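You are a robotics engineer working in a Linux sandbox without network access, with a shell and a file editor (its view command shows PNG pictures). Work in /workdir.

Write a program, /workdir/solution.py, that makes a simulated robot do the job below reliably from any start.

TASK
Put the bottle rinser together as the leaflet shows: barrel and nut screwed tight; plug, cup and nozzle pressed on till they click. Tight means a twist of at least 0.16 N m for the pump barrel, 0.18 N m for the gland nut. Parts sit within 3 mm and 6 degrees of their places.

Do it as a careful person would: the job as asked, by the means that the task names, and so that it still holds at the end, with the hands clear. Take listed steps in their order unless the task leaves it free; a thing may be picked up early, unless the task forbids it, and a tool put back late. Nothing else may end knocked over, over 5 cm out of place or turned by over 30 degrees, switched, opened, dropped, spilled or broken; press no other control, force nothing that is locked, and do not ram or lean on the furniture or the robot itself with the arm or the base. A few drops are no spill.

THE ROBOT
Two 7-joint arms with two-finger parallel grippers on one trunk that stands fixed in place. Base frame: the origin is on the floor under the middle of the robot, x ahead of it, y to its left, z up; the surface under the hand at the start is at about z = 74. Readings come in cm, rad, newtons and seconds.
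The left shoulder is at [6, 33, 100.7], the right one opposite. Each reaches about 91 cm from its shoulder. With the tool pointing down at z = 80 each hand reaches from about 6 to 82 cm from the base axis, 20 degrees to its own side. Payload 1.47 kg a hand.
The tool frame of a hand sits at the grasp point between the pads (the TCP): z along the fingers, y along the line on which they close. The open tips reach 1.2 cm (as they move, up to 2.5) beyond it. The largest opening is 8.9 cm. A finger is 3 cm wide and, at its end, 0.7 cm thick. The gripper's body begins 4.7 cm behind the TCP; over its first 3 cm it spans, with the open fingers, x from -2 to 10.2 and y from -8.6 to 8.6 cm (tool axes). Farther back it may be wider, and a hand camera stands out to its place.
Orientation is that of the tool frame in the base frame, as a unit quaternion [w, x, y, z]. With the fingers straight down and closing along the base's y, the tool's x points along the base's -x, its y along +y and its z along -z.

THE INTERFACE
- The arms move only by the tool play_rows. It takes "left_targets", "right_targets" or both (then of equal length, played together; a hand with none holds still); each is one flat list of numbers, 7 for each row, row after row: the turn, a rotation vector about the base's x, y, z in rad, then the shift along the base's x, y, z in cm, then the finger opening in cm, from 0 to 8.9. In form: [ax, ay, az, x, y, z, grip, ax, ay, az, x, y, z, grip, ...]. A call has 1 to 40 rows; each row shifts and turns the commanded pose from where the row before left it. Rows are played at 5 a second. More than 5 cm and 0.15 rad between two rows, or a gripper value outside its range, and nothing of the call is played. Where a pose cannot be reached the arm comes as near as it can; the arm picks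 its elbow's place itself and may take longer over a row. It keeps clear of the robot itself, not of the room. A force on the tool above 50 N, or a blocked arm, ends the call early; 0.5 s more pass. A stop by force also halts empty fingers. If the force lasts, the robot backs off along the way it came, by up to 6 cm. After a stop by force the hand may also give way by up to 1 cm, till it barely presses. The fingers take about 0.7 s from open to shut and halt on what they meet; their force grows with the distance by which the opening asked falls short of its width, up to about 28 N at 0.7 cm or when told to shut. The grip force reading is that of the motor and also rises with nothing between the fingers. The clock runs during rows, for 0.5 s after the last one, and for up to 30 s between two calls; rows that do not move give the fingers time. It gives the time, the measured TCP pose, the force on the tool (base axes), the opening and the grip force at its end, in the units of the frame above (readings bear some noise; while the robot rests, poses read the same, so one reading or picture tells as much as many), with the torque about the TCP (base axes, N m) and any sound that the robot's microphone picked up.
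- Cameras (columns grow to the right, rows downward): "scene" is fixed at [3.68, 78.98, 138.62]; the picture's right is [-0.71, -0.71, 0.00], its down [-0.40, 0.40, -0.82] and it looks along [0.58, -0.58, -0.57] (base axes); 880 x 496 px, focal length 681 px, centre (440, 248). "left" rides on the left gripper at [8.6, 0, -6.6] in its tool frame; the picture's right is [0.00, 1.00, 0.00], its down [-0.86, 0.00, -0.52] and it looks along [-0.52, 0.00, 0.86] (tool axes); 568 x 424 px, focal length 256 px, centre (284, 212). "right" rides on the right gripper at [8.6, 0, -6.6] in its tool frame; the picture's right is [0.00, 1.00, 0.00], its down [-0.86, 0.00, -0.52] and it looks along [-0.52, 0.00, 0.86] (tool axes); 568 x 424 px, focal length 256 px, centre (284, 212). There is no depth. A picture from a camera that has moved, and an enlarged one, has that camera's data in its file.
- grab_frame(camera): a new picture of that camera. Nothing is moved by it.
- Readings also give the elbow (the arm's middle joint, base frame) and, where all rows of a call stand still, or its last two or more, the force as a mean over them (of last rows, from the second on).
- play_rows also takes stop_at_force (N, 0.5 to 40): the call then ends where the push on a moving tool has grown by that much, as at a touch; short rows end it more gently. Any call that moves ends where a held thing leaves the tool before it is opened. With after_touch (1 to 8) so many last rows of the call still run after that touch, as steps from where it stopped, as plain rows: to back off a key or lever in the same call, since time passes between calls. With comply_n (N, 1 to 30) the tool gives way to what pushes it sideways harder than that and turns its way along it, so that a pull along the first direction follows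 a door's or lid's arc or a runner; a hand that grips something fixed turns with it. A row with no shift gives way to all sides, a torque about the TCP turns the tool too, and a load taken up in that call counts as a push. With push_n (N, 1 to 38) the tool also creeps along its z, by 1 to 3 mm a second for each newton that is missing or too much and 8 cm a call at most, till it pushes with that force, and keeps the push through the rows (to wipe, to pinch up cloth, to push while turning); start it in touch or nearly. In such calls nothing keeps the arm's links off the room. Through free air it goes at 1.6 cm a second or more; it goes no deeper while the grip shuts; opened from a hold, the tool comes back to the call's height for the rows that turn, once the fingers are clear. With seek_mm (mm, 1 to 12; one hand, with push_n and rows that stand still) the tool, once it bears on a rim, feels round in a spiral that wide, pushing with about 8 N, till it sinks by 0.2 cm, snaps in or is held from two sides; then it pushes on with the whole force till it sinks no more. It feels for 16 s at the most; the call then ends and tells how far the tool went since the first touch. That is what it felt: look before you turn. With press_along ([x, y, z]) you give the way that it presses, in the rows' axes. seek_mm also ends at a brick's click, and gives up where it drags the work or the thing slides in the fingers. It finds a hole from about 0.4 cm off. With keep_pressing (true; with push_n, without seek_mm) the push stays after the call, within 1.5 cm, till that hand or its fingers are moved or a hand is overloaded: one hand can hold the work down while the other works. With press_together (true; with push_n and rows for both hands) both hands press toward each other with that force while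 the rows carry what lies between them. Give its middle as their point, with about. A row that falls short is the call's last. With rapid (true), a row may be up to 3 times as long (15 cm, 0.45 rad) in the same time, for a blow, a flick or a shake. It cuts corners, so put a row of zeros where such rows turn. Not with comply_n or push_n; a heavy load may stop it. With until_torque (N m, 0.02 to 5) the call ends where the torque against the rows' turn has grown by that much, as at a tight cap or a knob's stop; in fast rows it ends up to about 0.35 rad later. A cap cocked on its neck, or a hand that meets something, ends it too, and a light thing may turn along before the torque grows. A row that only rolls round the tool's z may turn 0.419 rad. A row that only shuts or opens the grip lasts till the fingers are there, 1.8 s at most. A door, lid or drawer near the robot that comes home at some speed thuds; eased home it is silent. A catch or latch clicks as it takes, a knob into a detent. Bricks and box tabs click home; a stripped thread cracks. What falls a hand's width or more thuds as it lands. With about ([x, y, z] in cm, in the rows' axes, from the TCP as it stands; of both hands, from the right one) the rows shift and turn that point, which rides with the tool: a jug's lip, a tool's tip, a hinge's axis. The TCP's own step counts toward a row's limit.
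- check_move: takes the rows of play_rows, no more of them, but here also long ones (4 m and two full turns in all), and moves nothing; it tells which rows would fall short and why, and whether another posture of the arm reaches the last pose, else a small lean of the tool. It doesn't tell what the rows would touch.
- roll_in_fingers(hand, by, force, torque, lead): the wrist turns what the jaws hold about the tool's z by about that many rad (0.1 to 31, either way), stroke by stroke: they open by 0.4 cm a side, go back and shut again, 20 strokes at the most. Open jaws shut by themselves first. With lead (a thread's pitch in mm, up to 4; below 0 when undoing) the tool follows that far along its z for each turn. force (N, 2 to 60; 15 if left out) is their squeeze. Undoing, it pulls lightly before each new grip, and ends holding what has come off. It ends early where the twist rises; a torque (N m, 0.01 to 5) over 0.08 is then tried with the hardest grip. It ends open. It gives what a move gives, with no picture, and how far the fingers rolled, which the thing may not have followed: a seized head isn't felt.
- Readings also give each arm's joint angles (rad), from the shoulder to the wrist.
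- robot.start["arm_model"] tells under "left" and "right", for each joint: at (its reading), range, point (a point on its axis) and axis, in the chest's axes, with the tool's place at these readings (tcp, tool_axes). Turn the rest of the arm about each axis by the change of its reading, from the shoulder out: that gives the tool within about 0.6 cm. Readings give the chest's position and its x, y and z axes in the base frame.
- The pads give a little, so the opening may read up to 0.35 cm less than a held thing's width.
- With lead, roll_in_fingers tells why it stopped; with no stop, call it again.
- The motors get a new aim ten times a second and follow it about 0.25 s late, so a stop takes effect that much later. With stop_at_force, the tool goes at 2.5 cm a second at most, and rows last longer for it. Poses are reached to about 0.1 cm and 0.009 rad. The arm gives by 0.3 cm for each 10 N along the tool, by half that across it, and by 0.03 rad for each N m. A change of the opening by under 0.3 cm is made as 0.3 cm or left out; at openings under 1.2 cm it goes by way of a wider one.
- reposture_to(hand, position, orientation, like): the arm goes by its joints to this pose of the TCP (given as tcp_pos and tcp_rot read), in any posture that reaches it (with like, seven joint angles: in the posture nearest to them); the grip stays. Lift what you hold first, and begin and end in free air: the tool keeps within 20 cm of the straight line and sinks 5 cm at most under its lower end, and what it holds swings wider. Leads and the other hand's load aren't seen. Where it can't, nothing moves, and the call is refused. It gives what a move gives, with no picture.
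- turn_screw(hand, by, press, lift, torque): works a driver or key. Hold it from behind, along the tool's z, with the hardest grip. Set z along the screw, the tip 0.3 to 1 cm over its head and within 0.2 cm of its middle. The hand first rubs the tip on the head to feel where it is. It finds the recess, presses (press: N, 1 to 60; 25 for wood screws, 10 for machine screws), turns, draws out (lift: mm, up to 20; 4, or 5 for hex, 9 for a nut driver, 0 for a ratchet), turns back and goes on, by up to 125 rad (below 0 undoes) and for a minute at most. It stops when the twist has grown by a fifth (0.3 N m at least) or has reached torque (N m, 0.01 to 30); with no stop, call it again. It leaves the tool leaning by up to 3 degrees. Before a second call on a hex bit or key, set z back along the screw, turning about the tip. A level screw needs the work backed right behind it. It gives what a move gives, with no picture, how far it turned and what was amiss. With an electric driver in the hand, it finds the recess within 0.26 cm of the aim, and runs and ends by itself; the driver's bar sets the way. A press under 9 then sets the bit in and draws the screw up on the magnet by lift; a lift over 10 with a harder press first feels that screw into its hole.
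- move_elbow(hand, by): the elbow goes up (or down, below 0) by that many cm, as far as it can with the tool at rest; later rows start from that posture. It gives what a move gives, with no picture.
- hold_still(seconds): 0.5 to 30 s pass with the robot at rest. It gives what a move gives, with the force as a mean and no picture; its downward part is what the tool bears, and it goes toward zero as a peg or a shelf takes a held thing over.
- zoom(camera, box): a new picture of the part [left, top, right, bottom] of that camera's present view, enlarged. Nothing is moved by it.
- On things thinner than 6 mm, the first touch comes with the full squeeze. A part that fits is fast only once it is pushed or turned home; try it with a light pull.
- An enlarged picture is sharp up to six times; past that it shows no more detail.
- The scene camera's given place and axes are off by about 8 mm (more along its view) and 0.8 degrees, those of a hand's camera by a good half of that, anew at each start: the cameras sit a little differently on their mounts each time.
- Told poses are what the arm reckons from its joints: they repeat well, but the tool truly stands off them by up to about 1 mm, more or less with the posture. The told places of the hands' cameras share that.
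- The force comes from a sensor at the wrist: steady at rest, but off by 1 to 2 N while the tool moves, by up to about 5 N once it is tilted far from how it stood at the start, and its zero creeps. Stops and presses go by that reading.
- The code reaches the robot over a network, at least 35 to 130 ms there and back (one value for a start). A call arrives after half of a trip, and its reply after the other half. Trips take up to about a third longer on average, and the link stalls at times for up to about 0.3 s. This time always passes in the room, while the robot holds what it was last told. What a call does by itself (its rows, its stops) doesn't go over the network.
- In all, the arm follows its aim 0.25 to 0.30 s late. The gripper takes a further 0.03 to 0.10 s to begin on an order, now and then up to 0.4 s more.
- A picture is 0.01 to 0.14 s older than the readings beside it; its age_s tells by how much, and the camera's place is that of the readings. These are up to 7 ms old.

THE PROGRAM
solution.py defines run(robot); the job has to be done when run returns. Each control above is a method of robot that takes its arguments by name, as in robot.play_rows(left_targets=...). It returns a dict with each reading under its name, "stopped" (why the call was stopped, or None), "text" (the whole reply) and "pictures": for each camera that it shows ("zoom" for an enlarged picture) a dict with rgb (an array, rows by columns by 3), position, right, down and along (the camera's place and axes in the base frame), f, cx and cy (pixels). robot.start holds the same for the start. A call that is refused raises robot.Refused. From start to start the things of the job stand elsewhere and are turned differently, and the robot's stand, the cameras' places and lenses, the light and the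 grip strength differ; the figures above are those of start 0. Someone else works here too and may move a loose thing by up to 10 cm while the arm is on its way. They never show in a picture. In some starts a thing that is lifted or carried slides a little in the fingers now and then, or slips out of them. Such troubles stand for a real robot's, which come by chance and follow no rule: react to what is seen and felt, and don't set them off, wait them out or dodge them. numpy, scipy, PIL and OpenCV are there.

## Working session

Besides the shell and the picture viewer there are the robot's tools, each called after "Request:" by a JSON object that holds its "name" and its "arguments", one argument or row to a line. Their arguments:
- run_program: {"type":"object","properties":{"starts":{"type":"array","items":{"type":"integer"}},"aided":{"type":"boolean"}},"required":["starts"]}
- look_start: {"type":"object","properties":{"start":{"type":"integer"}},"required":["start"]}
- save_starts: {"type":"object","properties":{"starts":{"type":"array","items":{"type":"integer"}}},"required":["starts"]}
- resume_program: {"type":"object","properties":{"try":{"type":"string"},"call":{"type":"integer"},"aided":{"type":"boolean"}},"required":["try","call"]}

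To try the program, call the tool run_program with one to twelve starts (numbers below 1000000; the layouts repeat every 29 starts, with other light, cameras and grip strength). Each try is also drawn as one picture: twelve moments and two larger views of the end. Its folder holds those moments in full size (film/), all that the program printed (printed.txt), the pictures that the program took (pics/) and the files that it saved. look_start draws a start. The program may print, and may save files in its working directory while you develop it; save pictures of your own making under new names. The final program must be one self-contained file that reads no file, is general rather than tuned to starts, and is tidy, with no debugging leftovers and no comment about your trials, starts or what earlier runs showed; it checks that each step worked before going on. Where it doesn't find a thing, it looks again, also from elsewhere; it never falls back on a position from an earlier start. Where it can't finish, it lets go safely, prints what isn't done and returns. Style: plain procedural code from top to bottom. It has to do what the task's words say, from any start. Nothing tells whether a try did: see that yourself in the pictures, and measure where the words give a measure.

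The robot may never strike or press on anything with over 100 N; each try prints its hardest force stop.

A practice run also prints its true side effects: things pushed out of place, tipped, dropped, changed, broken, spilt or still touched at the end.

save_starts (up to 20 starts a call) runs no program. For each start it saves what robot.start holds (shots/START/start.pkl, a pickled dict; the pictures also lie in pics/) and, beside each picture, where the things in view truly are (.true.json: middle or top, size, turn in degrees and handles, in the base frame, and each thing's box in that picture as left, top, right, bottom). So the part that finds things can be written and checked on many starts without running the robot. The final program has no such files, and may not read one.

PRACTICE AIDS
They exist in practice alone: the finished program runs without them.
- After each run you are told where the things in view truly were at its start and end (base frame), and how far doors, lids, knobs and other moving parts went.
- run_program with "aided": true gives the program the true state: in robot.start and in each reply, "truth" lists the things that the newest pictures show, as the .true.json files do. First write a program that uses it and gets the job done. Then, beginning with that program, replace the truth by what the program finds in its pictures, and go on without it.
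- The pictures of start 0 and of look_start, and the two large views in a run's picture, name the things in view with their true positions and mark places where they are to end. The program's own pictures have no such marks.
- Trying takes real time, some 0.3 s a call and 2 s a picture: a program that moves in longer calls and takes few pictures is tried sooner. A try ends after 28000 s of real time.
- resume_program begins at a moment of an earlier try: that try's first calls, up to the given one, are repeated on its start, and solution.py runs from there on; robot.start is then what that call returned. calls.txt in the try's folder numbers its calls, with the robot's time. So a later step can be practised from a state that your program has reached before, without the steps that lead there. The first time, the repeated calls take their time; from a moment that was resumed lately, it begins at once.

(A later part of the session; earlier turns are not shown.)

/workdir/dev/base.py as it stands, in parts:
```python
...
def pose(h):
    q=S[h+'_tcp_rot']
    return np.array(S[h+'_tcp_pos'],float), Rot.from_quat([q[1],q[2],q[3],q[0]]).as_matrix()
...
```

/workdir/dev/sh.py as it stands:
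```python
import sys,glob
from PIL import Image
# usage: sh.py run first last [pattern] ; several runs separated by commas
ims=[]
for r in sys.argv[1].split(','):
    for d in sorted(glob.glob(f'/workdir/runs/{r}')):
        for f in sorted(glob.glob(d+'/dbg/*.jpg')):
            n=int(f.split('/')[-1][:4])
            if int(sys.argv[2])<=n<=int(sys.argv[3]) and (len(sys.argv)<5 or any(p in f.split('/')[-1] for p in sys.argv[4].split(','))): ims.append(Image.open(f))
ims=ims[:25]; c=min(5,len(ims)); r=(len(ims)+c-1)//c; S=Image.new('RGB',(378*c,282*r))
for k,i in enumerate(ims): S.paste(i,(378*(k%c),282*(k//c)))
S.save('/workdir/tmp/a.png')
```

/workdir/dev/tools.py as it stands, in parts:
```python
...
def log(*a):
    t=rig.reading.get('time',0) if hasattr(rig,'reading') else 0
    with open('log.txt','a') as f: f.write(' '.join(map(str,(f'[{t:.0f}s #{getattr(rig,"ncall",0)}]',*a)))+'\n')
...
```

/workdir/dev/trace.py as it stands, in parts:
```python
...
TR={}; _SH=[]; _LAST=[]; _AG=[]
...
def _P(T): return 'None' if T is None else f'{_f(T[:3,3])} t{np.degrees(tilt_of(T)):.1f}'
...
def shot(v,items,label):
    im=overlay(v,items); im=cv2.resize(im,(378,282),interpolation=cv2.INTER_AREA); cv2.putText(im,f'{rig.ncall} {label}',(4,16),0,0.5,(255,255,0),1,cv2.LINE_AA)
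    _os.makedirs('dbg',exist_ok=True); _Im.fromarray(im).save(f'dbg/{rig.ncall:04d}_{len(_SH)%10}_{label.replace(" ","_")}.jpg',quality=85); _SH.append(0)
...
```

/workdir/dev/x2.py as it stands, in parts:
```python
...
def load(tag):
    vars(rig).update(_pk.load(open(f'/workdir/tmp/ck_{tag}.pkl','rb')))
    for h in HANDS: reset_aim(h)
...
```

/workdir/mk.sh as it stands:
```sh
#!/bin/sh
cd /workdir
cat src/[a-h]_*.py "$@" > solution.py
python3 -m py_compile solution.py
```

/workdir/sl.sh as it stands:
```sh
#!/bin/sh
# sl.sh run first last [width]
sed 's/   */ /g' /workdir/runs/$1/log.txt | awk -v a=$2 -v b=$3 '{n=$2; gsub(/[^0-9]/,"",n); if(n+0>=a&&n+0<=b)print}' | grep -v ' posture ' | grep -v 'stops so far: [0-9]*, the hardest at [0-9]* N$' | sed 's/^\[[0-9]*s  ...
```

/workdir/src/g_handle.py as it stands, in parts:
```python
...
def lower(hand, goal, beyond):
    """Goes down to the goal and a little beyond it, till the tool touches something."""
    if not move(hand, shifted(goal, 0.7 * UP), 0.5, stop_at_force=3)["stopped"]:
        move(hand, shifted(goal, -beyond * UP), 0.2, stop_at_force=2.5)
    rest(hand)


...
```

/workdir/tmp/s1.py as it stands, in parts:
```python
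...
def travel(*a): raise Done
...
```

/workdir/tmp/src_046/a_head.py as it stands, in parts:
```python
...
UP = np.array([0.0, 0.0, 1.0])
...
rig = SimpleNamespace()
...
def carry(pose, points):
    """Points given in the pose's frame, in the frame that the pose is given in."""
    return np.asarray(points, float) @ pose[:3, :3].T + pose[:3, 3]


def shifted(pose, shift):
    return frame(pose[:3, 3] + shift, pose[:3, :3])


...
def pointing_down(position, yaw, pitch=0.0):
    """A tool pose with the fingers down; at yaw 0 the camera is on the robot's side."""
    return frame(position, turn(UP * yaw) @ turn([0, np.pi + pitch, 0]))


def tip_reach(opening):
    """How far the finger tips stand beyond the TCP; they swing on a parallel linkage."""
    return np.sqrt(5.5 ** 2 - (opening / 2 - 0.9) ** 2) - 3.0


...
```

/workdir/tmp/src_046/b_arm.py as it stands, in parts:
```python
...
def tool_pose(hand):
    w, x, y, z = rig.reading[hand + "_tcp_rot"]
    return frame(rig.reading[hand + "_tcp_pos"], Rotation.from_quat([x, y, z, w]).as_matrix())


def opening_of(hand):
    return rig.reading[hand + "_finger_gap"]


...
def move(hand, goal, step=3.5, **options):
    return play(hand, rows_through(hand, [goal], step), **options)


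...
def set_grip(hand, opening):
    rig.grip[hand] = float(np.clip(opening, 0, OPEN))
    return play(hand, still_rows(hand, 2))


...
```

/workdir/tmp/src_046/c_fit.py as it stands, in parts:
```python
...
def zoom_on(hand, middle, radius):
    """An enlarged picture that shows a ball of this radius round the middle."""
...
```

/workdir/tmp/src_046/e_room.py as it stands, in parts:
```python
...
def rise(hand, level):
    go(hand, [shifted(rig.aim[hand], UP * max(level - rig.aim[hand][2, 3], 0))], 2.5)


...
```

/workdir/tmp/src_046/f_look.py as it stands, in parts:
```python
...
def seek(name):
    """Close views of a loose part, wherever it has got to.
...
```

```bash
cd /workdir && for r in 053_start27; do ./sl.sh $r 220 900 | cut -c1-260 | grep -v "look seal" | grep -v "left {"; done
```

```text
[#225] reposture_to right {} [28.01 -42.04 99.95] 
[#244] -- 3.42 0.05 1.57 0 0 [57.55 27.94 75.00] t0.0: down z77.62 g4.6 f0.2 s75.2 t0 | grip z77.61 g3.6 f4.7 s75.5 t4 | up z78.13 g3.4 f0.0 s75.2 t0 | up z78.24 g3.4 f0.
[#268] -- 3.42 0.05 2.09 0 0 [57.58 27.95 75.00] t0.0: down z77.47 g4.56 f0.0 s75.2 t0 | grip z77.46 g3.6 f5.3 s75.4 t2 | up z77.90 g3.56 f3.4 s75.7 t2 | up z78.46 g3.36 
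[#292] -- 3.42 0.05 3.14 0 0 [57.54 27.91 75.00] t0.0: down z77.52 g4.6 f0.0 s75.2 t0 | grip z77.51 g3.6 f4.5 s75.3 t2 | up z77.97 g3.56 f4.1 s75.7 t2 | up z78.53 g3.4 f0
[#316] -- 3.3 0.05 1.57 0 0.9 [57.53 27.86 75.00] t0.0: down z77.41 g4.64 f0.0 s75.2 t0 | grip z77.45 g3.6 f6.3 s75.3 t2 | up z77.88 g3.56 f5.1 s75.7 t2 | up z78.38 g2.52
[#340] -- 3.3 0.05 1.57 0 -0.9 [57.51 27.88 75.00] t0.0: down z77.44 g4.56 f0.0 s75.2 t0 | grip z77.44 g3.6 f7.1 s75.3 t1 | up z78.03 g3.48 f4.2 s75.7 t1 | up z78.50 g3.2
[#364] -- 3.3 0.05 1.57 0.5 -1 [57.47 27.87 75.00] t0.0: down z77.90 g4.64 f0.0 s75.2 t0 | grip z77.90 g3.56 f5.3 s75.3 t1 | up z78.35 g3.52 f3.3 s75.7 t2 | up z78.93 g3.
[#388] -- 3.3 0.05 1.57 -0.5 1 [57.51 27.84 75.00] t0.0: down z77.92 g4.64 f0.1 s75.2 t0 | grip z77.92 g3.56 f5.2 s75.3 t0 | up z78.40 g3.52 f3.2 s75.7 t0 | up z78.91 g3.
[#412] -- 3.3 -0.15 1.57 0 0 [57.51 27.85 75.00] t0.0: down z77.34 g4.6 f0.1 s75.2 t0 | grip z77.45 g3.6 f5.8 s75.4 t2 | up z77.82 g3.52 f4.6 s75.7 t2 | up z78.27 g3.32 f
[#436] -- 0 0 1.57 0 0 [57.46 27.81 75.00] t0.0: down z77.43 g4.64 f0.1 s75.2 t0 | grip z77.45 g3.56 f27.9 s75.3 t1 | up z77.93 g3.28 f28.9 s75.6 t1 | up z78.62 g0.0 f21.
[#459] -- 3.55 0 1.57 0 0 [56.00 28.12 75.41] t14.7: down z77.88 g4.56 f0.4 s75.7 t15 | grip z78.01 g3.6 f1.0 s75.7 t15 | up z78.33 g3.56 f0.0 s75.7 t15 | up z78.88 g3.56
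```

```bash
cd /workdir && grep -A2 "== lay_in_seal" runs/044_start6[12]/log.txt | cut -c1-170; cat > tmp/res.py <<'E'
def run(robot):
    import gzip
    vars(rig).update(_pk.load(gzip.open('/workdir/runs/044_start62/ck_seal.pkl'))); rig.robot=robot
    hand='left'
    def say(t):
        v=zoom_on(hand,carry(tool_pose(hand),[0,0,2.3]),3); shot(v,[],t)
        return f"{t} {tool_pose(hand)[2,3]:.2f} g{opening_of(hand)} f{rig.reading[hand+'_finger_force']} s{TR['seal']['centre'][2]} t{TR['seal']['tilt']}|"
    for sq,h,yaw in ((3.42,0.05,1.57),(3.3,0.05,2.09),(3.1,0,1.57),(3.55,0,1.57)):
      try:
        seek('seal'); pose=rig.loose['seal']; s=f'-- {sq} {h} {yaw} {_P(pose)}: '
        tool=pointing_down(pose[:3,3]+UP*(h+tip_reach(3.55)),yaw)
        travel(hand,shifted(tool,2.5*UP),4.6); lower(hand,tool,0)
        set_grip(hand,sq); s+=say('grip')
        for k in range(4): move(hand,shifted(rig.aim[hand],0.4*UP),0.2); s+=say('up')
        log(s); lower(hand,tool,-0.1); set_grip(hand,4.6); rise(hand,82)
      except Trouble as t: log(t)
E
./mk.sh dev/tools.py dev/trace.py tmp/res.py
```

```text
runs/044_start61/log.txt:[331s #227] == lay_in_seal seal cpu 28
runs/044_start61/log.txt-[341s #233]   look seal [55.88 48.14 74.69] t24.3 err[-0.02 -0.06 0.01] tt24 scores [0.77]
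runs/044_start61/log.txt-[341s #233]   take seal left pitch 0.75 lean 19 roll 0 clear 0.60 [-1.55 1.46 2.56]
--
runs/044_start62/log.txt:[343s #223] == lay_in_seal seal cpu 27
runs/044_start62/log.txt-[347s #224]       posture right [0.9 -1.4 -0.7 2.6 -0.7 1.9 -1.2] planned [-0.4 -0.9 -0.0 2.6 0.0 1.4 -2.1] off [0.01 0.00 -0.00 -0.13 -0.17 -0.3
runs/044_start62/log.txt-[349s #225]        reposture_to right {} [28.03 -42.01 99.91] 
```

Request:
{"name": "resume_program", "arguments": {
  "try": "044_start62",
  "call": 223,
  "aided": true
}}

```text
start 62: the program ran to its end; ended at 460 s after 102 calls; force stops 0; side effects: none; picture: runs/054_start62/film.png
truly, at the start (base frame, cm): rinser bowl middle [55.1, 4.3, 77.0], turned -93.0 degrees; strainer ring middle [48.4, 43.9, 75.7], turned 147.0 degrees; seal ring middle [50.4, 27.1, 75.2], turned -151.0 degrees; valve ball middle [50.2, -26.1, 75.7], turned -141.0 degrees; spring middle [50.6, -19.9, 77.2], turned 161.0 degrees; plunger middle [73.3, -19.8, 79.7], turned 91.0 degrees; guide bush middle [59.1, -8.9, 76.1], turned -23.0 degrees; drip grid middle [68.5, 31.5, 76.2], turned 90.0 degrees; drain plug middle [61.4, -14.9, 76.2], turned 11.0 degrees; pump barrel middle [76.1, -7.9, 78.7], turned -120.0 degrees; gland nut middle [56.9, -27.4, 75.8], turned -88.0 degrees; bottle cup middle [74.5, -30.8, 76.8], turned 54.0 degrees; spray nozzle middle [54.3, -16.2, 76.3], turned -96.0 degrees; pump board middle [63.3, -19.9, 75.2], turned -89.0 degrees; grid board middle [64.0, 31.5, 74.8], turned -90.0 degrees
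truly, at the end (base frame, cm): rinser bowl middle [35.9, 0.7, 77.0], turned -93.0 degrees; strainer ring middle [36.0, 0.7, 76.0], turned 120.0 degrees; seal ring middle [50.4, 27.1, 75.2], turned -151.0 degrees; valve ball middle [50.2, -26.1, 75.7], turned -141.0 degrees; spring middle [50.6, -19.9, 77.2], turned 161.0 degrees; plunger middle [73.3, -19.8, 79.7], turned 91.0 degrees; guide bush middle [59.1, -8.9, 76.1], turned -23.0 degrees; drip grid middle [68.5, 31.5, 76.2], turned 90.0 degrees; drain plug middle [33.7, -4.2, 76.0], turned 58.0 degrees; pump barrel middle [76.1, -7.9, 78.7], turned -120.0 degrees; gland nut middle [56.9, -27.4, 75.8], turned -88.0 degrees; bottle cup middle [74.5, -30.8, 76.8], turned 54.0 degrees; spray nozzle middle [54.3, -16.2, 76.3], turned -96.0 degrees; grid board middle [64.0, 31.5, 74.8], turned -90.0 degrees; muslin middle [35.0, -63.3, 75.9], its own corners [[25.5, -67.3, 74.1], [29.8, -60.0, 74.1], [40.3, -60.8, 74.1], [34.4, -70.4, 74.2]], 23% lying open; blue glass cloth middle [52.6, -65.7, 76.0], its own corners [[52.3, -66.0, 74.1], [57.0, -54.0, 75.8], [57.8, -58.5, 77.1], [42.7, -71.3, 74.1]], 22% lying open
```

```bash
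cd /workdir && for r in 054_start62; do sed 's/   */ /g' runs/$r/log.txt | grep -v "look seal" | cut -c1-260; done; python3 dev/sh.py 054_start62 0 999 grip,up
```

```text
[346s #224] posture right [1.0 -1.4 -0.7 2.5 -0.7 1.9 -1.2] planned [-0.4 -0.9 -0.0 2.6 0.0 1.4 -2.1] off [-0.00 0.00 0.00 -0.10 -0.16 -0.30]
[349s #225] reposture_to right {} [28.03 -42.05 99.98] 
[364s #234] play_rows left {'stop_at_force': 2.5} [50.42 27.07 77.98] stopped in row 4 (left hand): touch; the commanded pose now lies on the row's line, as far along as the tool got
[372s #245] -- 3.42 0.05 1.57 [50.37 27.07 75.05] t0.1: grip 78.10 g3.44 f0.9 s75.2 t0|up 78.35 g3.44 f0.1 s75.2 t0|up 78.78 g3.44 f0.0 s75.2 t0|up 79.17 g3.44 f0.0 s75.2 t0|up 79.54 g3.44 f0.1 s75.2 t0|
[374s #247] play_rows left {'stop_at_force': 2.5} [50.32 27.09 78.08] stopped in row 3 (left hand): touch; the commanded pose now lies on the row's line, as far along as the tool got
[390s #259] play_rows left {'stop_at_force': 2.5} [50.42 26.99 77.97] stopped in row 3 (left hand): touch; the commanded pose now lies on the row's line, as far along as the tool got
[398s #270] -- 3.3 0.05 2.09 [50.36 27.06 75.00] t0.0: grip 78.09 g3.28 f0.8 s75.2 t0|up 78.33 g3.23 f0.0 s75.2 t0|up 78.74 g3.28 f0.0 s75.2 t0|up 79.15 g3.28 f0.1 s75.2 t0|up 79.49 g3.28 f0.0 s75.2 t0|
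[401s #272] play_rows left {'stop_at_force': 2.5} [50.36 27.02 78.10] stopped in row 2 (left hand): touch; the commanded pose now lies on the row's line, as far along as the tool got
[419s #284] play_rows left {'stop_at_force': 2.5} [50.39 27.02 77.98] stopped in row 4 (left hand): touch; the commanded pose now lies on the row's line, as far along as the tool got
[427s #295] -- 3.1 0 1.57 [50.36 27.08 75.00] t0.0: grip 78.10 g3.17 f1.4 s75.2 t0|up 78.32 g3.12 f0.1 s75.2 t0|up 78.77 g3.12 f0.1 s75.2 t0|up 79.11 g3.12 f0.1 s75.2 t0|up 79.53 g3.12 f0.0 s75.2 t0|
[429s #297] play_rows left {'stop_at_force': 2.5} [50.35 27.20 78.13] stopped in row 2 (left hand): touch; the commanded pose now lies on the row's line, as far along as the tool got
[446s #309] play_rows left {'stop_at_force': 2.5} [50.45 26.96 77.99] stopped in row 3 (left hand): touch; the commanded pose now lies on the row's line, as far along as the tool got
[454s #320] -- 3.55 0 1.57 [50.36 27.08 75.00] t0.0: grip 78.08 g3.55 f0.3 s75.2 t0|up 78.32 g3.52 f0.1 s75.2 t0|up 78.77 g3.52 f0.1 s75.2 t0|up 79.18 g3.52 f0.0 s75.2 t0|up 79.50 g3.52 f0.0 s75.2 t0|
[456s #322] play_rows left {'stop_at_force': 2.5} [50.35 27.14 78.08] stopped in row 2 (left hand): touch; the commanded pose now lies on the row's line, as far along as the tool got
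```

```bash
cd /workdir && cp tmp/src_046/g_handle.py src/ && ./mk.sh && cmp solution.py tmp/good_046.py && echo identical; wc -l solution.py; grep -n -i -E "truth|open\(|pickle|imwrite|savefig|start [0-9]|trial|debug" solution.py | head -20; ls | head -80; head -60 solution.py
```

```text
identical
2221 solution.py
__pycache__
data
dev
lg.sh
mk.sh
pics
runs
shots
sl.sh
solution.py
src
start0
tmp
"""Puts the bottle rinser together in the order of its leaflet.

Lengths are in cm, angles in rad, forces in N. A pose is a 4 x 4 matrix; a part's pose has its
origin in the middle of its foot and its z along its axis.
"""
import heapq
from functools import cache
from itertools import chain, islice, permutations
from types import SimpleNamespace

import cv2
import numpy as np
from scipy.spatial.transform import Rotation

HANDS = ("left", "right")
SIDE = {"left": 1, "right": -1}
UP = np.array([0.0, 0.0, 1.0])
OPEN = 8.9
TABLE = 74.0
CAMERA_AXES = Rotation.from_euler("zy", [90, -31.146], degrees=True).as_matrix()

# Sections of the parts as (radius, height), running counter-clockwise round the material.
SECTIONS = {
    "bowl": [(0, 0), (.5, 0), (.5, .3), (7.3, .3), (7.78, .8), (8.68, 5.7), (8.98, 5.7), (8.98, 6), (8.38, 6),
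             (7.45, 1.0), (7.2, .8), (2.2, .8), (2.2, 1.22), (2.07, 1.35), (1.09, 1.35),
             (1.09, 3.15), (1.03, 3.2), (0, 2.8)],
    "drain": [(.6, 0), (1, 0), (1, .8), (.7, .8), (.6, .7)],
    "strainer": [(2.305, 0), (2.695, 0), (2.695, 2.4), (2.305, 2.4)],
    "plug": [(0, 0), (.48, 0), (.565, .1), (.565, .7), (.898, .7), (.898, 2.29), (.82, 2.37),
             (0, 2.37)],
    "seal": [(1.193, 0), (1.798, 0), (1.798, .45), (1.745, .5), (1.193, .5)],
    "barrel": [(1.16, 0), (1.71, 0), (1.71, 2.3), (1.71, 6.22), (1.42, 6.22), (1.42, 7.5),
               (1.27, 7.5), (1.16, 7.39)],
    "ball": [(.7 * np.sin(a), .7 - .7 * np.cos(a)) for a in np.linspace(0, np.pi, 7)],
    "spring": [(.9, 0), (1.075, 0), (1.075, 4.5), (.9, 4.5)],
    "plunger": [(0, 0), (1.11, 0), (1.11, .87), (.598, .87), (.598, 4.7), (.445, 4.7),
                (.445, 9.38), (.32, 9.48), (0, 9.48)],
    "bush": [(.665, 0), (1.112, 0), (1.112, .6), (1.456, .6), (1.456, .81), (1.405, .86),
             (.905, .86), (.905, 2.13), (.855, 2.18), (.665, 2.18)],
    "nut": [(1.69, 0), (2.05, 0), (2.103, 1.53), (2.05, 1.58), (.975, 1.58), (.975, 1.23),
            (1.57, 1.23), (1.57, .19)],
    "grid": [(7.56, 0), (8.2, 0), (8.2, .6), (8.96, .6), (8.96, .93), (7.56, .93)],
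    "hub": [(2.34, .6), (2.75, .6), (2.75, 2.38), (2.34, 2.38)],
    "cup": [(.49, 0), (.955, 0), (.955, 1.2), (2.703, 2.41), (2.703, 3.62), (2.446, 3.62),
            (2.446, 2.58), (.49, 1.41)],
    "nozzle": [(0, 0), (.853, 0), (.853, 1.77), (.4, 2.6), (.149, 2.6), (0, 2.6)],
}
SECTIONS = {name: np.array(s + s[:1], float).round(4) for name, s in SECTIONS.items()}

COLOURS = {"bowl": "red", "cup": "red", "seal": "orange", "plunger": "yellow", "bush": "green",
           "strainer": "blue", "nut": "blue", "plug": "black", "nozzle": "black", "grid": "white",
           "barrel": "white", "spring": "steel", "ball": "steel"}
BOARDS = {"pump board": (28, 25), "grid board": (29, 22)}
# The boards' pegs and rings as (x, y, radius, height, radius of the hole).
PEGS = {"pump board": [(10, 8.5, 1, 1.15, 0), (10, 0, 1.61, .85, 1.2), (10, -8.5, .4, 1.4, 0),
                       (0, 8.5, .3, .5, 0), (-10, 8.5, 1.03, .5, .63), (-10, 0, 1, .1, .6),
                       (-10, -8.5, .66, 1.4, 0)],
        "grid board": [(-10.85, -5, .93, .7, 0)]}
LEAFLET = np.array([(13.4, -21, 26.5), (0, -21, 0), (0, 21, 0), (13.4, 21, 26.5)])
```

Request:
{"name": "run_program", "arguments": {
  "starts": [87,88,89,90,91,92,93,94,95,96],
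  "aided": false
}}

```text
start 87: the program ran to its end; ended at 1197 s after 847 calls; force stops 0; side effects: none; picture: runs/055_start87/film.png
truly, at the start (base frame, cm): rinser bowl middle [59.6, 23.6, 77.0], turned -3.0 degrees; strainer ring middle [51.6, 49.2, 76.2], turned -166.0 degrees; seal ring middle [49.5, 39.2, 75.2], turned 151.0 degrees; valve ball middle [50.3, -6.5, 75.7], turned 16.0 degrees; spring middle [50.8, 1.6, 77.2], turned 90.0 degrees; plunger middle [72.9, -3.1, 79.7], turned 92.0 degrees; guide bush middle [50.4, 6.7, 76.1], turned 131.0 degrees; drip grid middle [66.2, 48.6, 76.2], turned 96.0 degrees; drain plug middle [49.4, -12.5, 76.2], turned 104.0 degrees; pump barrel middle [66.8, 9.0, 78.7], turned -173.0 degrees; gland nut middle [65.2, -18.5, 74.8], turned -101.0 degrees; bottle cup middle [75.4, -15.1, 76.8], turned -84.0 degrees; spray nozzle middle [59.9, -20.1, 75.3], turned -49.0 degrees; pump board middle [62.9, -3.6, 75.2], turned -88.0 degrees; grid board middle [61.7, 48.1, 74.8], turned -84.0 degrees
truly, at the end (base frame, cm): rinser bowl middle [34.8, 0.6, 77.0], turned -54.0 degrees; strainer ring middle [34.9, 0.6, 76.0], turned 74.0 degrees; seal ring middle [34.8, 0.5, 75.6], turned 82.0 degrees; valve ball middle [34.9, 0.6, 77.5], turned 7.0 degrees; spring middle [34.8, 0.6, 79.4], turned 35.0 degrees; plunger middle [34.9, 0.7, 86.4], turned 92.0 degrees; guide bush middle [34.9, 0.7, 83.9], turned 115.0 degrees; drip grid middle [34.8, 0.7, 80.7], turned 117.0 degrees; drain plug middle [36.2, -4.6, 76.0], turned -171.0 degrees; pump barrel middle [34.8, 0.6, 79.7], turned 102.0 degrees; gland nut middle [34.8, 0.6, 83.3], turned -149.0 degrees; bottle cup middle [34.9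, 0.7, 88.3], turned -47.0 degrees; spray nozzle middle [34.9, 0.7, 91.4], turned -10.0 degrees; muslin middle [35.0, -48.3, 75.9], its own corners [[25.5, -52.3, 74.1], [29.8, -45.0, 74.1], [40.3, -45.8, 74.1], [34.4, -55.4, 74.2]], 23% lying open; blue glass cloth middle [52.6, -50.7, 76.0], its own corners [[52.3, -51.0, 74.1], [57.0, -39.0, 75.8], [57.8, -43.5, 77.1], [42.7, -56.3, 74.1]], 22% lying open; grid board middle [61.7, 48.1, 74.8], turned -84.0 degrees
The rinser is together.

start 88: the program ran to its end; ended at 1296 s after 858 calls; force stops 0; side effects: none; picture: runs/055_start88/film.png
truly, at the start (base frame, cm): rinser bowl middle [68.4, 14.3, 77.0], turned -89.0 degrees; strainer ring middle [45.8, 46.2, 75.2], turned -173.0 degrees; seal ring middle [50.6, 35.6, 75.2], turned -99.0 degrees; valve ball middle [65.7, -5.9, 75.7], turned 95.0 degrees; spring middle [58.0, -13.6, 77.2], turned 60.0 degrees; plunger middle [73.5, -9.0, 79.7], turned 90.0 degrees; guide bush middle [60.1, -18.8, 76.1], turned 101.0 degrees; drip grid middle [64.0, 51.4, 76.2], turned -17.0 degrees; drain plug middle [59.4, -9.0, 76.2], turned 40.0 degrees; pump barrel middle [72.0, -2.8, 78.7], turned 148.0 degrees; gland nut middle [62.0, -25.3, 74.8], turned -148.0 degrees; bottle cup middle [72.8, -20.2, 76.8], turned -95.0 degrees; spray nozzle middle [57.9, -2.2, 76.3], turned -18.0 degrees; pump board middle [63.5, -9.0, 75.2], turned -90.0 degrees; grid board middle [64.0, 41.5, 74.8], turned -90.0 degrees
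truly, at the end (base frame, cm): rinser bowl middle [35.7, 8.7, 77.0], turned -132.0 degrees; strainer ring middle [35.6, 8.7, 76.0], turned 100.0 degrees; seal ring middle [35.6, 8.7, 75.6], turned -134.0 degrees; valve ball middle [35.7, 8.7, 77.5], turned 140.0 degrees; spring middle [35.7, 8.6, 79.4], turned 54.0 degrees; plunger middle [35.7, 8.7, 86.4], turned 103.0 degrees; guide bush middle [35.6, 8.7, 83.9], turned 111.0 degrees; drip grid middle [35.7, 8.7, 80.7], turned -2.0 degrees; drain plug middle [30.8, 6.3, 76.0], turned 41.0 degrees; gland nut middle [35.7, 8.7, 83.3], turned -147.0 degrees; bottle cup middle [35.7, 8.7, 88.3], turned -47.0 degrees; spray nozzle middle [35.7, 8.8, 91.5], turned 1.0 degrees; muslin middle [35.0, -53.3, 75.9], its own corners [[25.5, -57.3, 74.1], [29.8, -50.0, 74.1], [40.3, -50.8, 74.1], [34.4, -60.4, 74.2]], 23% lying open; blue glass cloth middle [52.6, -55.7, 76.0], its own corners [[52.3, -56.0, 74.1], [57.0, -44.0, 75.8], [57.8, -48.5, 77.1], [42.7, -61.3, 74.1]], 22% lying open; grid board middle [64.0, 41.5, 74.8], turned -90.0 degrees
The rinser is together.

start 89: the program ran to its end; ended at 1304 s after 879 calls; force stops 0; side effects: none; picture: runs/055_start89/film.png
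truly, at the start (base frame, cm): rinser bowl middle [64.0, 6.6, 77.0], turned -2.0 degrees; strainer ring middle [42.9, 37.5, 75.7], turned -111.0 degrees; seal ring middle [51.3, 28.1, 75.2], turned 173.0 degrees; valve ball middle [56.5, -10.7, 75.7], turned 95.0 degrees; spring middle [61.1, -21.4, 77.2], turned -90.0 degrees; plunger middle [73.5, -19.0, 79.7], turned 90.0 degrees; guide bush middle [53.1, -36.0, 75.1], turned 170.0 degrees; drip grid middle [63.9, 29.1, 76.2], turned 87.0 degrees; drain plug middle [46.9, -16.6, 74.9], turned 108.0 degrees; pump barrel middle [69.4, -8.3, 78.7], turned 121.0 degrees; gland nut middle [54.0, -27.9, 75.9], turned 92.0 degrees; bottle cup middle [67.4, -27.2, 76.8], turned -91.0 degrees; spray nozzle middle [65.2, -35.5, 75.3], turned 155.0 degrees; grid board middle [59.4, 29.3, 74.8], turned -93.0 degrees; pump board middle [63.5, -19.0, 75.2], turned -90.0 degrees
truly, at the end (base frame, cm): rinser bowl middle [37.0, 0.5, 77.0], turned -57.0 degrees; strainer ring middle [36.9, 0.5, 76.0], turned 139.0 degrees; seal ring middle [36.9, 0.5, 75.6], turned 112.0 degrees; valve ball middle [37.0, 0.5, 77.5], turned 82.0 degrees; spring middle [37.0, 0.5, 79.4], turned -80.0 degrees; plunger middle [37.0, 0.5, 86.4], turned 100.0 degrees; drip grid middle [36.9, 0.4, 80.7], turned 101.0 degrees; drain plug middle [38.0, -4.8, 76.0], turned -127.0 degrees; pump barrel middle [37.0, 0.5, 79.7], turned 98.0 degrees; gland nut middle [37.0, 0.5, 83.3], turned 98.0 degrees; bottle cup middle [37.0, 0.5, 88.3], turned -42.0 degrees; spray nozzle middle [37.0, 0.5, 91.4], turned -141.0 degrees; muslin middle [35.0, -63.3, 75.9], its own corners [[25.5, -67.3, 74.1], [29.8, -60.0, 74.1], [40.3, -60.8, 74.1], [34.4,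 -70.4, 74.2]], 23% lying open; blue glass cloth middle [52.6, -65.7, 76.0], its own corners [[52.3, -66.0, 74.1], [57.0, -54.0, 75.8], [57.8, -58.5, 77.1], [42.7, -71.3, 74.1]], 22% lying open; grid board middle [59.4, 29.3, 74.8], turned -93.0 degrees
the bowl is no longer where it was
The rinser is together.

start 90: the program ran to its end; ended at 1479 s after 990 calls; force stops 0; side effects: none; picture: runs/055_start90/film.png
truly, at the start (base frame, cm): rinser bowl middle [64.7, 12.3, 77.0], turned 89.0 degrees; strainer ring middle [48.8, 38.3, 76.0], turned -164.0 degrees; seal ring middle [55.9, 48.3, 74.9], turned 104.0 degrees; valve ball middle [64.8, -17.1, 75.7], turned -144.0 degrees; spring middle [50.9, -30.2, 76.2], turned 72.0 degrees; plunger middle [73.5, -14.0, 79.7], turned 90.0 degrees; guide bush middle [64.1, -3.4, 76.1], turned 110.0 degrees; drip grid middle [68.5, 36.5, 76.2], turned 90.0 degrees; drain plug middle [56.3, -4.6, 76.2], turned -129.0 degrees; pump barrel middle [81.0, 2.9, 75.7], turned -2.0 degrees; gland nut middle [58.3, -27.4, 75.5], turned 18.0 degrees; bottle cup middle [80.8, -22.3, 75.8], turned 143.0 degrees; spray nozzle middle [53.5, -10.7, 76.3], turned 50.0 degrees; pump board middle [63.5, -14.0, 75.2], turned -90.0 degrees; blue glass cloth middle [52.6, -60.7, 76.0], its own corners [[52.3, -61.0, 74.1], [57.0, -49.0, 75.8], [57.8, -53.5, 77.1], [42.7, -66.3, 74.1]], 22% lying open; muslin middle [35.0, -58.3, 75.9], its own corners [[25.5, -62.3, 74.1], [29.8, -55.0, 74.1], [40.3, -55.8, 74.1], [34.4, -65.4, 74.2]], 23% lying open
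truly, at the end (base frame, cm): rinser bowl middle [34.2, 2.5, 77.0], turned 43.0 degrees; strainer ring middle [34.1, 2.5, 76.0], turned 89.0 degrees; seal ring middle [34.1, 2.5, 75.6], turned 40.0 degrees; valve ball middle [34.1, 2.6, 77.5], turned -140.0 degrees; spring middle [34.2, 2.6, 79.4], turned 109.0 degrees; plunger middle [34.2, 2.5, 86.4], turned 103.0 degrees; guide bush middle [34.2, 2.5, 83.9], turned 120.0 degrees; drip grid middle [34.1, 2.6, 80.7], turned 102.0 degrees; drain plug middle [39.2, 4.4, 76.0], turned 109.0 degrees; pump barrel middle [34.2, 2.5, 79.7], turned 99.0 degrees; gland nut middle [34.2, 2.5, 83.3], turned 95.0 degrees; bottle cup middle [34.2, 2.5, 88.3], turned 74.0 degrees; spray nozzle middle [34.2, 2.5, 91.4], turned 88.0 degrees; muslin middle [35.0, -58.3, 75.9], its own corners [[25.5, -62.3, 74.1], [29.8, -55.0, 74.1], [40.3, -55.8, 74.1], [34.4, -65.4, 74.2]], 23% lying open; blue glass cloth middle [52.6, -60.7, 76.0], its own corners [[52.3, -61.0, 74.1], [57.0, -49.0, 75.8], [57.8, -53.5, 77.1], [42.7, -66.3, 74.1]], 22% lying open; grid board middle [64.0, 36.5, 74.8], turned -90.0 degrees
the nozzle is no longer where it was
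The rinser is together.

start 91: the program ran to its end; ended at 1413 s after 994 calls; force stops 0; side effects: none; picture: runs/055_start91/film.png
truly, at the start (base frame, cm): rinser bowl middle [55.1, 4.3, 77.0], turned -93.0 degrees; strainer ring middle [48.4, 43.9, 75.7], turned 147.0 degrees; seal ring middle [50.4, 27.1, 75.2], turned -151.0 degrees; valve ball middle [50.2, -26.1, 75.7], turned -141.0 degrees; spring middle [50.6, -19.9, 77.2], turned 161.0 degrees; plunger middle [73.3, -19.8, 79.7], turned 91.0 degrees; guide bush middle [59.1, -8.9, 76.1], turned -23.0 degrees; drip grid middle [68.5, 31.5, 76.2], turned 90.0 degrees; drain plug middle [61.4, -14.9, 76.2], turned 11.0 degrees; pump barrel middle [76.1, -7.9, 78.7], turned -120.0 degrees; gland nut middle [56.9, -27.4, 75.8], turned -88.0 degrees; bottle cup middle [74.5, -30.8, 76.8], turned 54.0 degrees; spray nozzle middle [54.3, -16.2, 76.3], turned -96.0 degrees; pump board middle [63.3, -19.9, 75.2], turned -89.0 degrees; grid board middle [64.0, 31.5, 74.8], turned -90.0 degrees
truly, at the end (base frame, cm): rinser bowl middle [32.3, -3.5, 77.0], turned -113.0 degrees; strainer ring middle [32.3, -3.4, 76.0], turned 128.0 degrees; seal ring middle [32.3, -3.4, 75.6], turned 174.0 degrees; valve ball middle [32.4, -3.5, 77.5], turned -138.0 degrees; spring middle [32.3, -3.4, 79.4], turned 120.0 degrees; plunger middle [32.3, -3.4, 86.4], turned 101.0 degrees; guide bush middle [32.3, -3.5, 83.9], turned -30.0 degrees; drip grid middle [32.3, -3.5, 80.7], turned 109.0 degrees; drain plug middle [28.5, -7.3, 76.1], turned 32.0 degrees; pump barrel middle [32.3, -3.5, 79.7], turned -151.0 degrees; gland nut middle [32.3, -3.5, 83.3], turned -83.0 degrees; bottle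 cup middle [32.3, -3.4, 88.3], turned 133.0 degrees; spray nozzle middle [32.3, -3.4, 91.4], turned -63.0 degrees; muslin middle [35.0, -63.3, 75.9], its own corners [[25.5, -67.3, 74.1], [29.8, -60.0, 74.1], [40.3, -60.8, 74.1], [34.4, -70.4, 74.2]], 23% lying open; blue glass cloth middle [52.6, -65.7, 76.0], its own corners [[52.3, -66.0, 74.1], [57.0, -54.0, 75.8], [57.8, -58.5, 77.1], [42.7, -71.3, 74.1]], 22% lying open
the left hand was stopped: stopped in row 12 (left hand): the held thing left the tool; the commanded pose is now the measured one
the right hand was stopped: stopped in row 7 (right hand): the held thing left the tool; the commanded pose is now the measured one
The rinser is together.

start 92: the program ran to its end; ended at 1325 s after 928 calls; force stops 0; side effects: none; picture: runs/055_start92/film.png
truly, at the start (base frame, cm): rinser bowl middle [64.8, 18.3, 77.0], turned -91.0 degrees; strainer ring middle [46.9, 55.0, 75.2], turned -173.0 degrees; seal ring middle [55.5, 40.1, 75.2], turned -140.0 degrees; valve ball middle [50.3, -13.2, 75.7], turned 136.0 degrees; spring middle [58.8, -2.0, 77.2], turned -148.0 degrees; plunger middle [74.1, -8.7, 79.7], turned 90.0 degrees; guide bush middle [61.2, -9.4, 76.1], turned -13.0 degrees; drip grid middle [68.5, 42.5, 76.2], turned 89.0 degrees; drain plug middle [55.1, -10.4, 76.2], turned -24.0 degrees; pump barrel middle [52.1, 9.8, 75.7], turned -179.0 degrees; gland nut middle [64.2, -17.2, 75.8], turned 90.0 degrees; bottle cup middle [68.9, 0.6, 76.8], turned 72.0 degrees; spray nozzle middle [63.8, -23.7, 75.3], turned -164.0 degrees; grid board middle [64.0, 42.6, 74.8], turned -91.0 degrees; pump board middle [64.1, -8.7, 75.2], turned -90.0 degrees
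truly, at the end (base frame, cm): rinser bowl middle [34.2, -0.2, 77.0], turned -132.0 degrees; strainer ring middle [34.1, -0.2, 76.0], turned 61.0 degrees; seal ring middle [34.1, -0.1, 75.6], turned 162.0 degrees; valve ball middle [34.1, -0.1, 77.5], turned 153.0 degrees; spring middle [34.2, -0.1, 79.4], turned -148.0 degrees; plunger middle [34.2, -0.1, 86.4], turned 109.0 degrees; guide bush middle [34.2, -0.1, 83.9], turned -7.0 degrees; drip grid middle [34.2, -0.1, 80.7], turned 102.0 degrees; drain plug middle [29.3, -2.5, 76.0], turned 10.0 degrees; pump barrel middle [34.2, -0.2, 79.7], turned -158.0 degrees; gland nut middle [34.1, -0.2, 83.3], turned 100.0 degrees; bottle cup middle [34.2, -0.1, 88.3], turned 47.0 degrees; spray nozzle middle [34.2, -0.1, 91.4], turned 176.0 degrees; muslin middle [35.0, -53.3, 75.9], its own corners [[25.5, -57.3, 74.1], [29.8, -50.0, 74.1], [40.3, -50.8, 74.1], [34.4, -60.4, 74.2]], 23% lying open; blue glass cloth middle [52.6, -55.7, 76.0], its own corners [[52.3, -56.0, 74.1], [57.0, -44.0, 75.8], [57.8, -48.5, 77.1], [42.7, -61.3, 74.1]], 22% lying open; grid board middle [64.0, 42.6, 74.8], turned -91.0 degrees
the plug is no longer where it was
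The rinser is together.

start 93: the program ran to its end; ended at 1523 s after 1081 calls; force stops 0; side effects: none; picture: runs/055_start93/film.png
truly, at the start (base frame, cm): rinser bowl middle [71.9, 7.5, 77.0], turned -87.0 degrees; strainer ring middle [54.4, 40.9, 76.2], turned -6.0 degrees; seal ring middle [67.4, 20.8, 74.9], turned -99.0 degrees; valve ball middle [63.1, -30.7, 75.7], turned -95.0 degrees; spring middle [58.7, -14.8, 77.2], turned 66.0 degrees; plunger middle [78.7, -19.6, 79.7], turned 87.0 degrees; guide bush middle [69.2, -14.8, 76.1], turned 91.0 degrees; drip grid middle [71.4, 36.6, 76.2], turned 158.0 degrees; drain plug middle [63.2, -26.9, 76.2], turned -150.0 degrees; pump barrel middle [65.6, -2.6, 75.7], turned -180.0 degrees; gland nut middle [54.7, -8.9, 75.6], turned -129.0 degrees; bottle cup middle [76.3, -29.2, 76.8], turned -138.0 degrees; spray nozzle middle [59.8, -23.1, 76.3], turned 100.0 degrees; grid board middle [67.4, 33.0, 74.8], turned -100.0 degrees
truly, at the end (base frame, cm): rinser bowl middle [36.2, -0.1, 77.0], turned -125.0 degrees; strainer ring middle [36.2, -0.1, 76.0], turned -115.0 degrees; seal ring middle [36.2, -0.1, 75.6], turned -123.0 degrees; valve ball middle [36.2, -0.1, 77.5], turned -129.0 degrees; spring middle [36.2, -0.1, 79.4], turned 74.0 degrees; plunger middle [36.2, -0.2, 86.4], turned 110.0 degrees; guide bush middle [36.2, -0.2, 83.9], turned 112.0 degrees; drip grid middle [36.2, -0.1, 80.7], turned 28.0 degrees; drain plug middle [31.7, -3.1, 76.1], turned 22.0 degrees; pump barrel middle [36.2, -0.1, 79.7], turned -120.0 degrees; gland nut middle [36.2, -0.1, 83.3], turned -149.0 degrees; bottle cup middle [36.2, -0.2, 88.3], turned -85.0 degrees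; spray nozzle middle [36.2, -0.1, 91.4], turned 140.0 degrees; muslin middle [40.0, -63.3, 75.9], its own corners [[30.5, -67.3, 74.1], [34.8, -60.0, 74.1], [45.3, -60.8, 74.1], [39.4, -70.4, 74.2]], 23% lying open; blue glass cloth middle [57.6, -65.7, 76.0], its own corners [[57.3, -66.0, 74.1], [62.0, -54.0, 75.8], [62.8, -58.5, 77.1], [47.7, -71.3, 74.1]], 22% lying open
the plug is no longer where it was
The rinser is together.

start 94: the program ran to its end; ended at 1356 s after 890 calls; force stops 0; side effects: none; picture: runs/055_start94/film.png
truly, at the start (base frame, cm): rinser bowl middle [66.4, 16.5, 77.0], turned -4.0 degrees; strainer ring middle [50.1, 39.9, 75.2], turned -14.0 degrees; seal ring middle [62.7, 30.6, 75.0], turned -153.0 degrees; valve ball middle [56.6, -1.4, 75.7], turned 18.0 degrees; spring middle [65.9, -25.0, 76.2], turned 17.0 degrees; plunger middle [78.5, -9.0, 79.7], turned 90.0 degrees; guide bush middle [53.4, -18.7, 75.5], turned 100.0 degrees; drip grid middle [69.6, 45.3, 76.2], turned -89.0 degrees; drain plug middle [61.8, -12.5, 76.2], turned 103.0 degrees; pump barrel middle [75.9, 0.1, 78.7], turned 169.0 degrees; gland nut middle [65.9, 0.1, 75.8], turned 79.0 degrees; bottle cup middle [76.4, -17.5, 76.8], turned -45.0 degrees; spray nozzle middle [63.4, -7.2, 76.3], turned 27.0 degrees; pump board middle [68.5, -9.0, 75.2], turned -90.0 degrees; muslin middle [40.0, -53.3, 75.9], its own corners [[30.5, -57.3, 74.1], [34.8, -50.0, 74.1], [45.3, -50.8, 74.1], [39.4, -60.4, 74.2]], 23% lying open
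truly, at the end (base frame, cm): rinser bowl middle [36.6, -0.8, 77.0], turned -61.0 degrees; strainer ring middle [36.6, -0.8, 76.0], turned -124.0 degrees; seal ring middle [36.6, -0.7, 75.6], turned 148.0 degrees; valve ball middle [36.6, -0.8, 77.5], turned 40.0 degrees; spring middle [36.6, -0.8, 79.4], turned 48.0 degrees; plunger middle [36.6, -0.8, 86.4], turned 104.0 degrees; guide bush middle [36.6, -0.8, 83.9], turned 65.0 degrees; drip grid middle [36.6, -0.7, 80.7], turned -67.0 degrees; drain plug middle [37.3, -6.1, 76.1], turned 176.0 degrees; pump barrel middle [36.6, -0.8, 79.7], turned 151.0 degrees; gland nut middle [36.6, -0.8, 83.3], turned 23.0 degrees; bottle cup middle [36.6, -0.8, 88.3], turned -10.0 degrees; spray nozzle middle [36.7, -0.8, 91.4], turned 40.0 degrees; muslin middle [40.0, -53.3, 75.9], its own corners [[30.5, -57.3, 74.1], [34.8, -50.0, 74.1], [45.3, -50.8, 74.1], [39.4, -60.4, 74.2]], 23% lying open; blue glass cloth middle [57.6, -55.7, 76.0], its own corners [[57.3, -56.0, 74.1], [62.0, -44.0, 75.8], [62.8, -48.5, 77.1], [47.7, -61.3, 74.1]], 22% lying open
The rinser is together.

start 95: the program ran to its end; ended at 1433 s after 1010 calls; force stops 0; side effects: none; picture: runs/055_start95/film.png
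truly, at the start (base frame, cm): rinser bowl middle [69.0, 19.4, 77.0], turned 86.0 degrees; strainer ring middle [43.5, 51.3, 75.2], turned 67.0 degrees; seal ring middle [48.7, 43.3, 74.9], turned 100.0 degrees; valve ball middle [50.7, -10.4, 75.7], turned -87.0 degrees; spring middle [47.2, 6.2, 75.0], turned 94.0 degrees; plunger middle [73.5, -4.0, 79.7], turned 90.0 degrees; guide bush middle [53.0, -19.0, 75.1], turned -19.0 degrees; drip grid middle [64.1, 42.6, 76.2], turned 87.0 degrees; drain plug middle [59.3, 6.7, 76.2], turned -4.0 degrees; pump barrel middle [68.9, 4.8, 78.7], turned 11.0 degrees; gland nut middle [57.5, 1.0, 75.8], turned -21.0 degrees; bottle cup middle [66.5, -14.2, 76.8], turned -57.0 degrees; spray nozzle middle [64.9, -4.6, 76.3], turned -6.0 degrees; pump board middle [63.5, -4.0, 75.2], turned -90.0 degrees; muslin middle [35.0, -48.3, 75.9], its own corners [[25.5, -52.3, 74.1], [29.8, -45.0, 74.1], [40.3, -45.8, 74.1], [34.4, -55.4, 74.2]], 23% lying open; blue glass cloth middle [52.6, -50.7, 76.0], its own corners [[52.3, -51.0, 74.1], [57.0, -39.0, 75.8], [57.8, -43.5, 77.1], [42.7, -56.3, 74.1]], 22% lying open
truly, at the end (base frame, cm): rinser bowl middle [35.3, -6.3, 77.0], turned 39.0 degrees; strainer ring middle [35.3, -6.2, 76.0], turned -49.0 degrees; seal ring middle [35.4, -6.3, 75.6], turned -16.0 degrees; valve ball middle [35.4, -6.1, 77.5], turned 136.0 degrees; spring middle [35.4, -6.2, 79.4], turned 13.0 degrees; plunger middle [35.3, -6.2, 86.4], turned 79.0 degrees; guide bush middle [35.3, -6.3, 83.9], turned -32.0 degrees; drip grid middle [35.2, -6.2, 80.7], turned -3.0 degrees; drain plug middle [40.5, -4.7, 76.1], turned -136.0 degrees; pump barrel middle [35.3, -6.3, 79.7], turned -67.0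 degrees; gland nut middle [35.3, -6.3, 83.3], turned -65.0 degrees; bottle cup middle [35.3, -6.2, 88.3], turned -18.0 degrees; spray nozzle middle [35.3, -6.2, 91.4], turned 0.0 degrees; muslin middle [35.0, -48.3, 75.9], its own corners [[25.5, -52.3, 74.1], [29.8, -45.0, 74.1], [40.3, -45.8, 74.1], [34.4, -55.4, 74.2]], 23% lying open; blue glass cloth middle [52.6, -50.7, 76.0], its own corners [[52.3, -51.0, 74.1], [57.0, -39.0, 75.8], [57.8, -43.5, 77.1], [42.7, -56.3, 74.1]], 22% lying open; grid board middle [64.0, 46.5, 74.8], turned -90.0 degrees
the nozzle is no longer where it was
the nozzle is no longer where it was
the nozzle is no longer where it was
the fingers did not close on the nozzle
The rinser is together.

start 96: the program ran to its end; ended at 1416 s after 988 calls; force stops 0; side effects: none; picture: runs/055_start96/film.png
truly, at the start (base frame, cm): rinser bowl middle [65.2, 21.9, 77.0], turned 178.0 degrees; strainer ring middle [53.9, 58.1, 76.2], turned 9.0 degrees; seal ring middle [48.6, 39.9, 75.0], turned 15.0 degrees; valve ball middle [53.2, 0.8, 75.7], turned 69.0 degrees; spring middle [63.7, -14.9, 77.2], turned -22.0 degrees; plunger middle [73.5, -4.0, 79.7], turned 90.0 degrees; guide bush middle [58.7, 3.2, 76.1], turned 34.0 degrees; drip grid middle [67.7, 48.2, 76.2], turned 93.0 degrees; drain plug middle [49.9, -3.5, 76.2], turned 58.0 degrees; pump barrel middle [70.7, 1.9, 78.7], turned 17.0 degrees; gland nut middle [53.4, -19.8, 74.8], turned 144.0 degrees; bottle cup middle [70.3, -20.1, 75.8], turned -47.0 degrees; spray nozzle middle [60.2, -19.7, 75.3], turned -129.0 degrees; pump board middle [63.5, -4.0, 75.2], turned -90.0 degrees; muslin middle [35.0, -48.3, 75.9], its own corners [[25.5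, -52.3, 74.1], [29.8, -45.0, 74.1], [40.3, -45.8, 74.1], [34.4, -55.4, 74.2]], 23% lying open; blue glass cloth middle [52.6, -50.7, 76.0], its own corners [[52.3, -51.0, 74.1], [57.0, -39.0, 75.8], [57.8, -43.5, 77.1], [42.7, -56.3, 74.1]], 22% lying open
truly, at the end (base frame, cm): rinser bowl middle [36.1, 1.7, 77.0], turned 123.0 degrees; strainer ring middle [36.2, 1.7, 76.0], turned -140.0 degrees; seal ring middle [36.1, 1.7, 75.6], turned -7.0 degrees; valve ball middle [36.2, 1.8, 77.5], turned -177.0 degrees; spring middle [36.1, 1.7, 79.4], turned -14.0 degrees; plunger middle [36.0, 1.7, 86.4], turned 93.0 degrees; guide bush middle [36.1, 1.8, 83.9], turned 27.0 degrees; drip grid middle [36.1, 1.8, 80.7], turned 113.0 degrees; drain plug middle [35.0, 7.0, 76.0], turned 22.0 degrees; pump barrel middle [36.1, 1.7, 79.7], turned -62.0 degrees; gland nut middle [36.1, 1.7, 83.3], turned 119.0 degrees; bottle cup middle [36.0, 1.7, 88.3], turned -50.0 degrees; spray nozzle middle [36.0, 1.7, 91.5], turned -93.0 degrees; muslin middle [35.0, -48.3, 75.9], its own corners [[25.5, -52.3, 74.1], [29.8, -45.0, 74.1], [40.3, -45.8, 74.1], [34.4, -55.4, 74.2]], 23% lying open; blue glass cloth middle [52.6, -50.7, 76.0], its own corners [[52.3, -51.0, 74.1], [57.0, -39.0, 75.8], [57.8, -43.5, 77.1], [42.7, -56.3, 74.1]], 22% lying open; grid board middle [63.2, 48.0, 74.8], turned -87.0 degrees
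the bowl is no longer where it was
The rinser is together.
```

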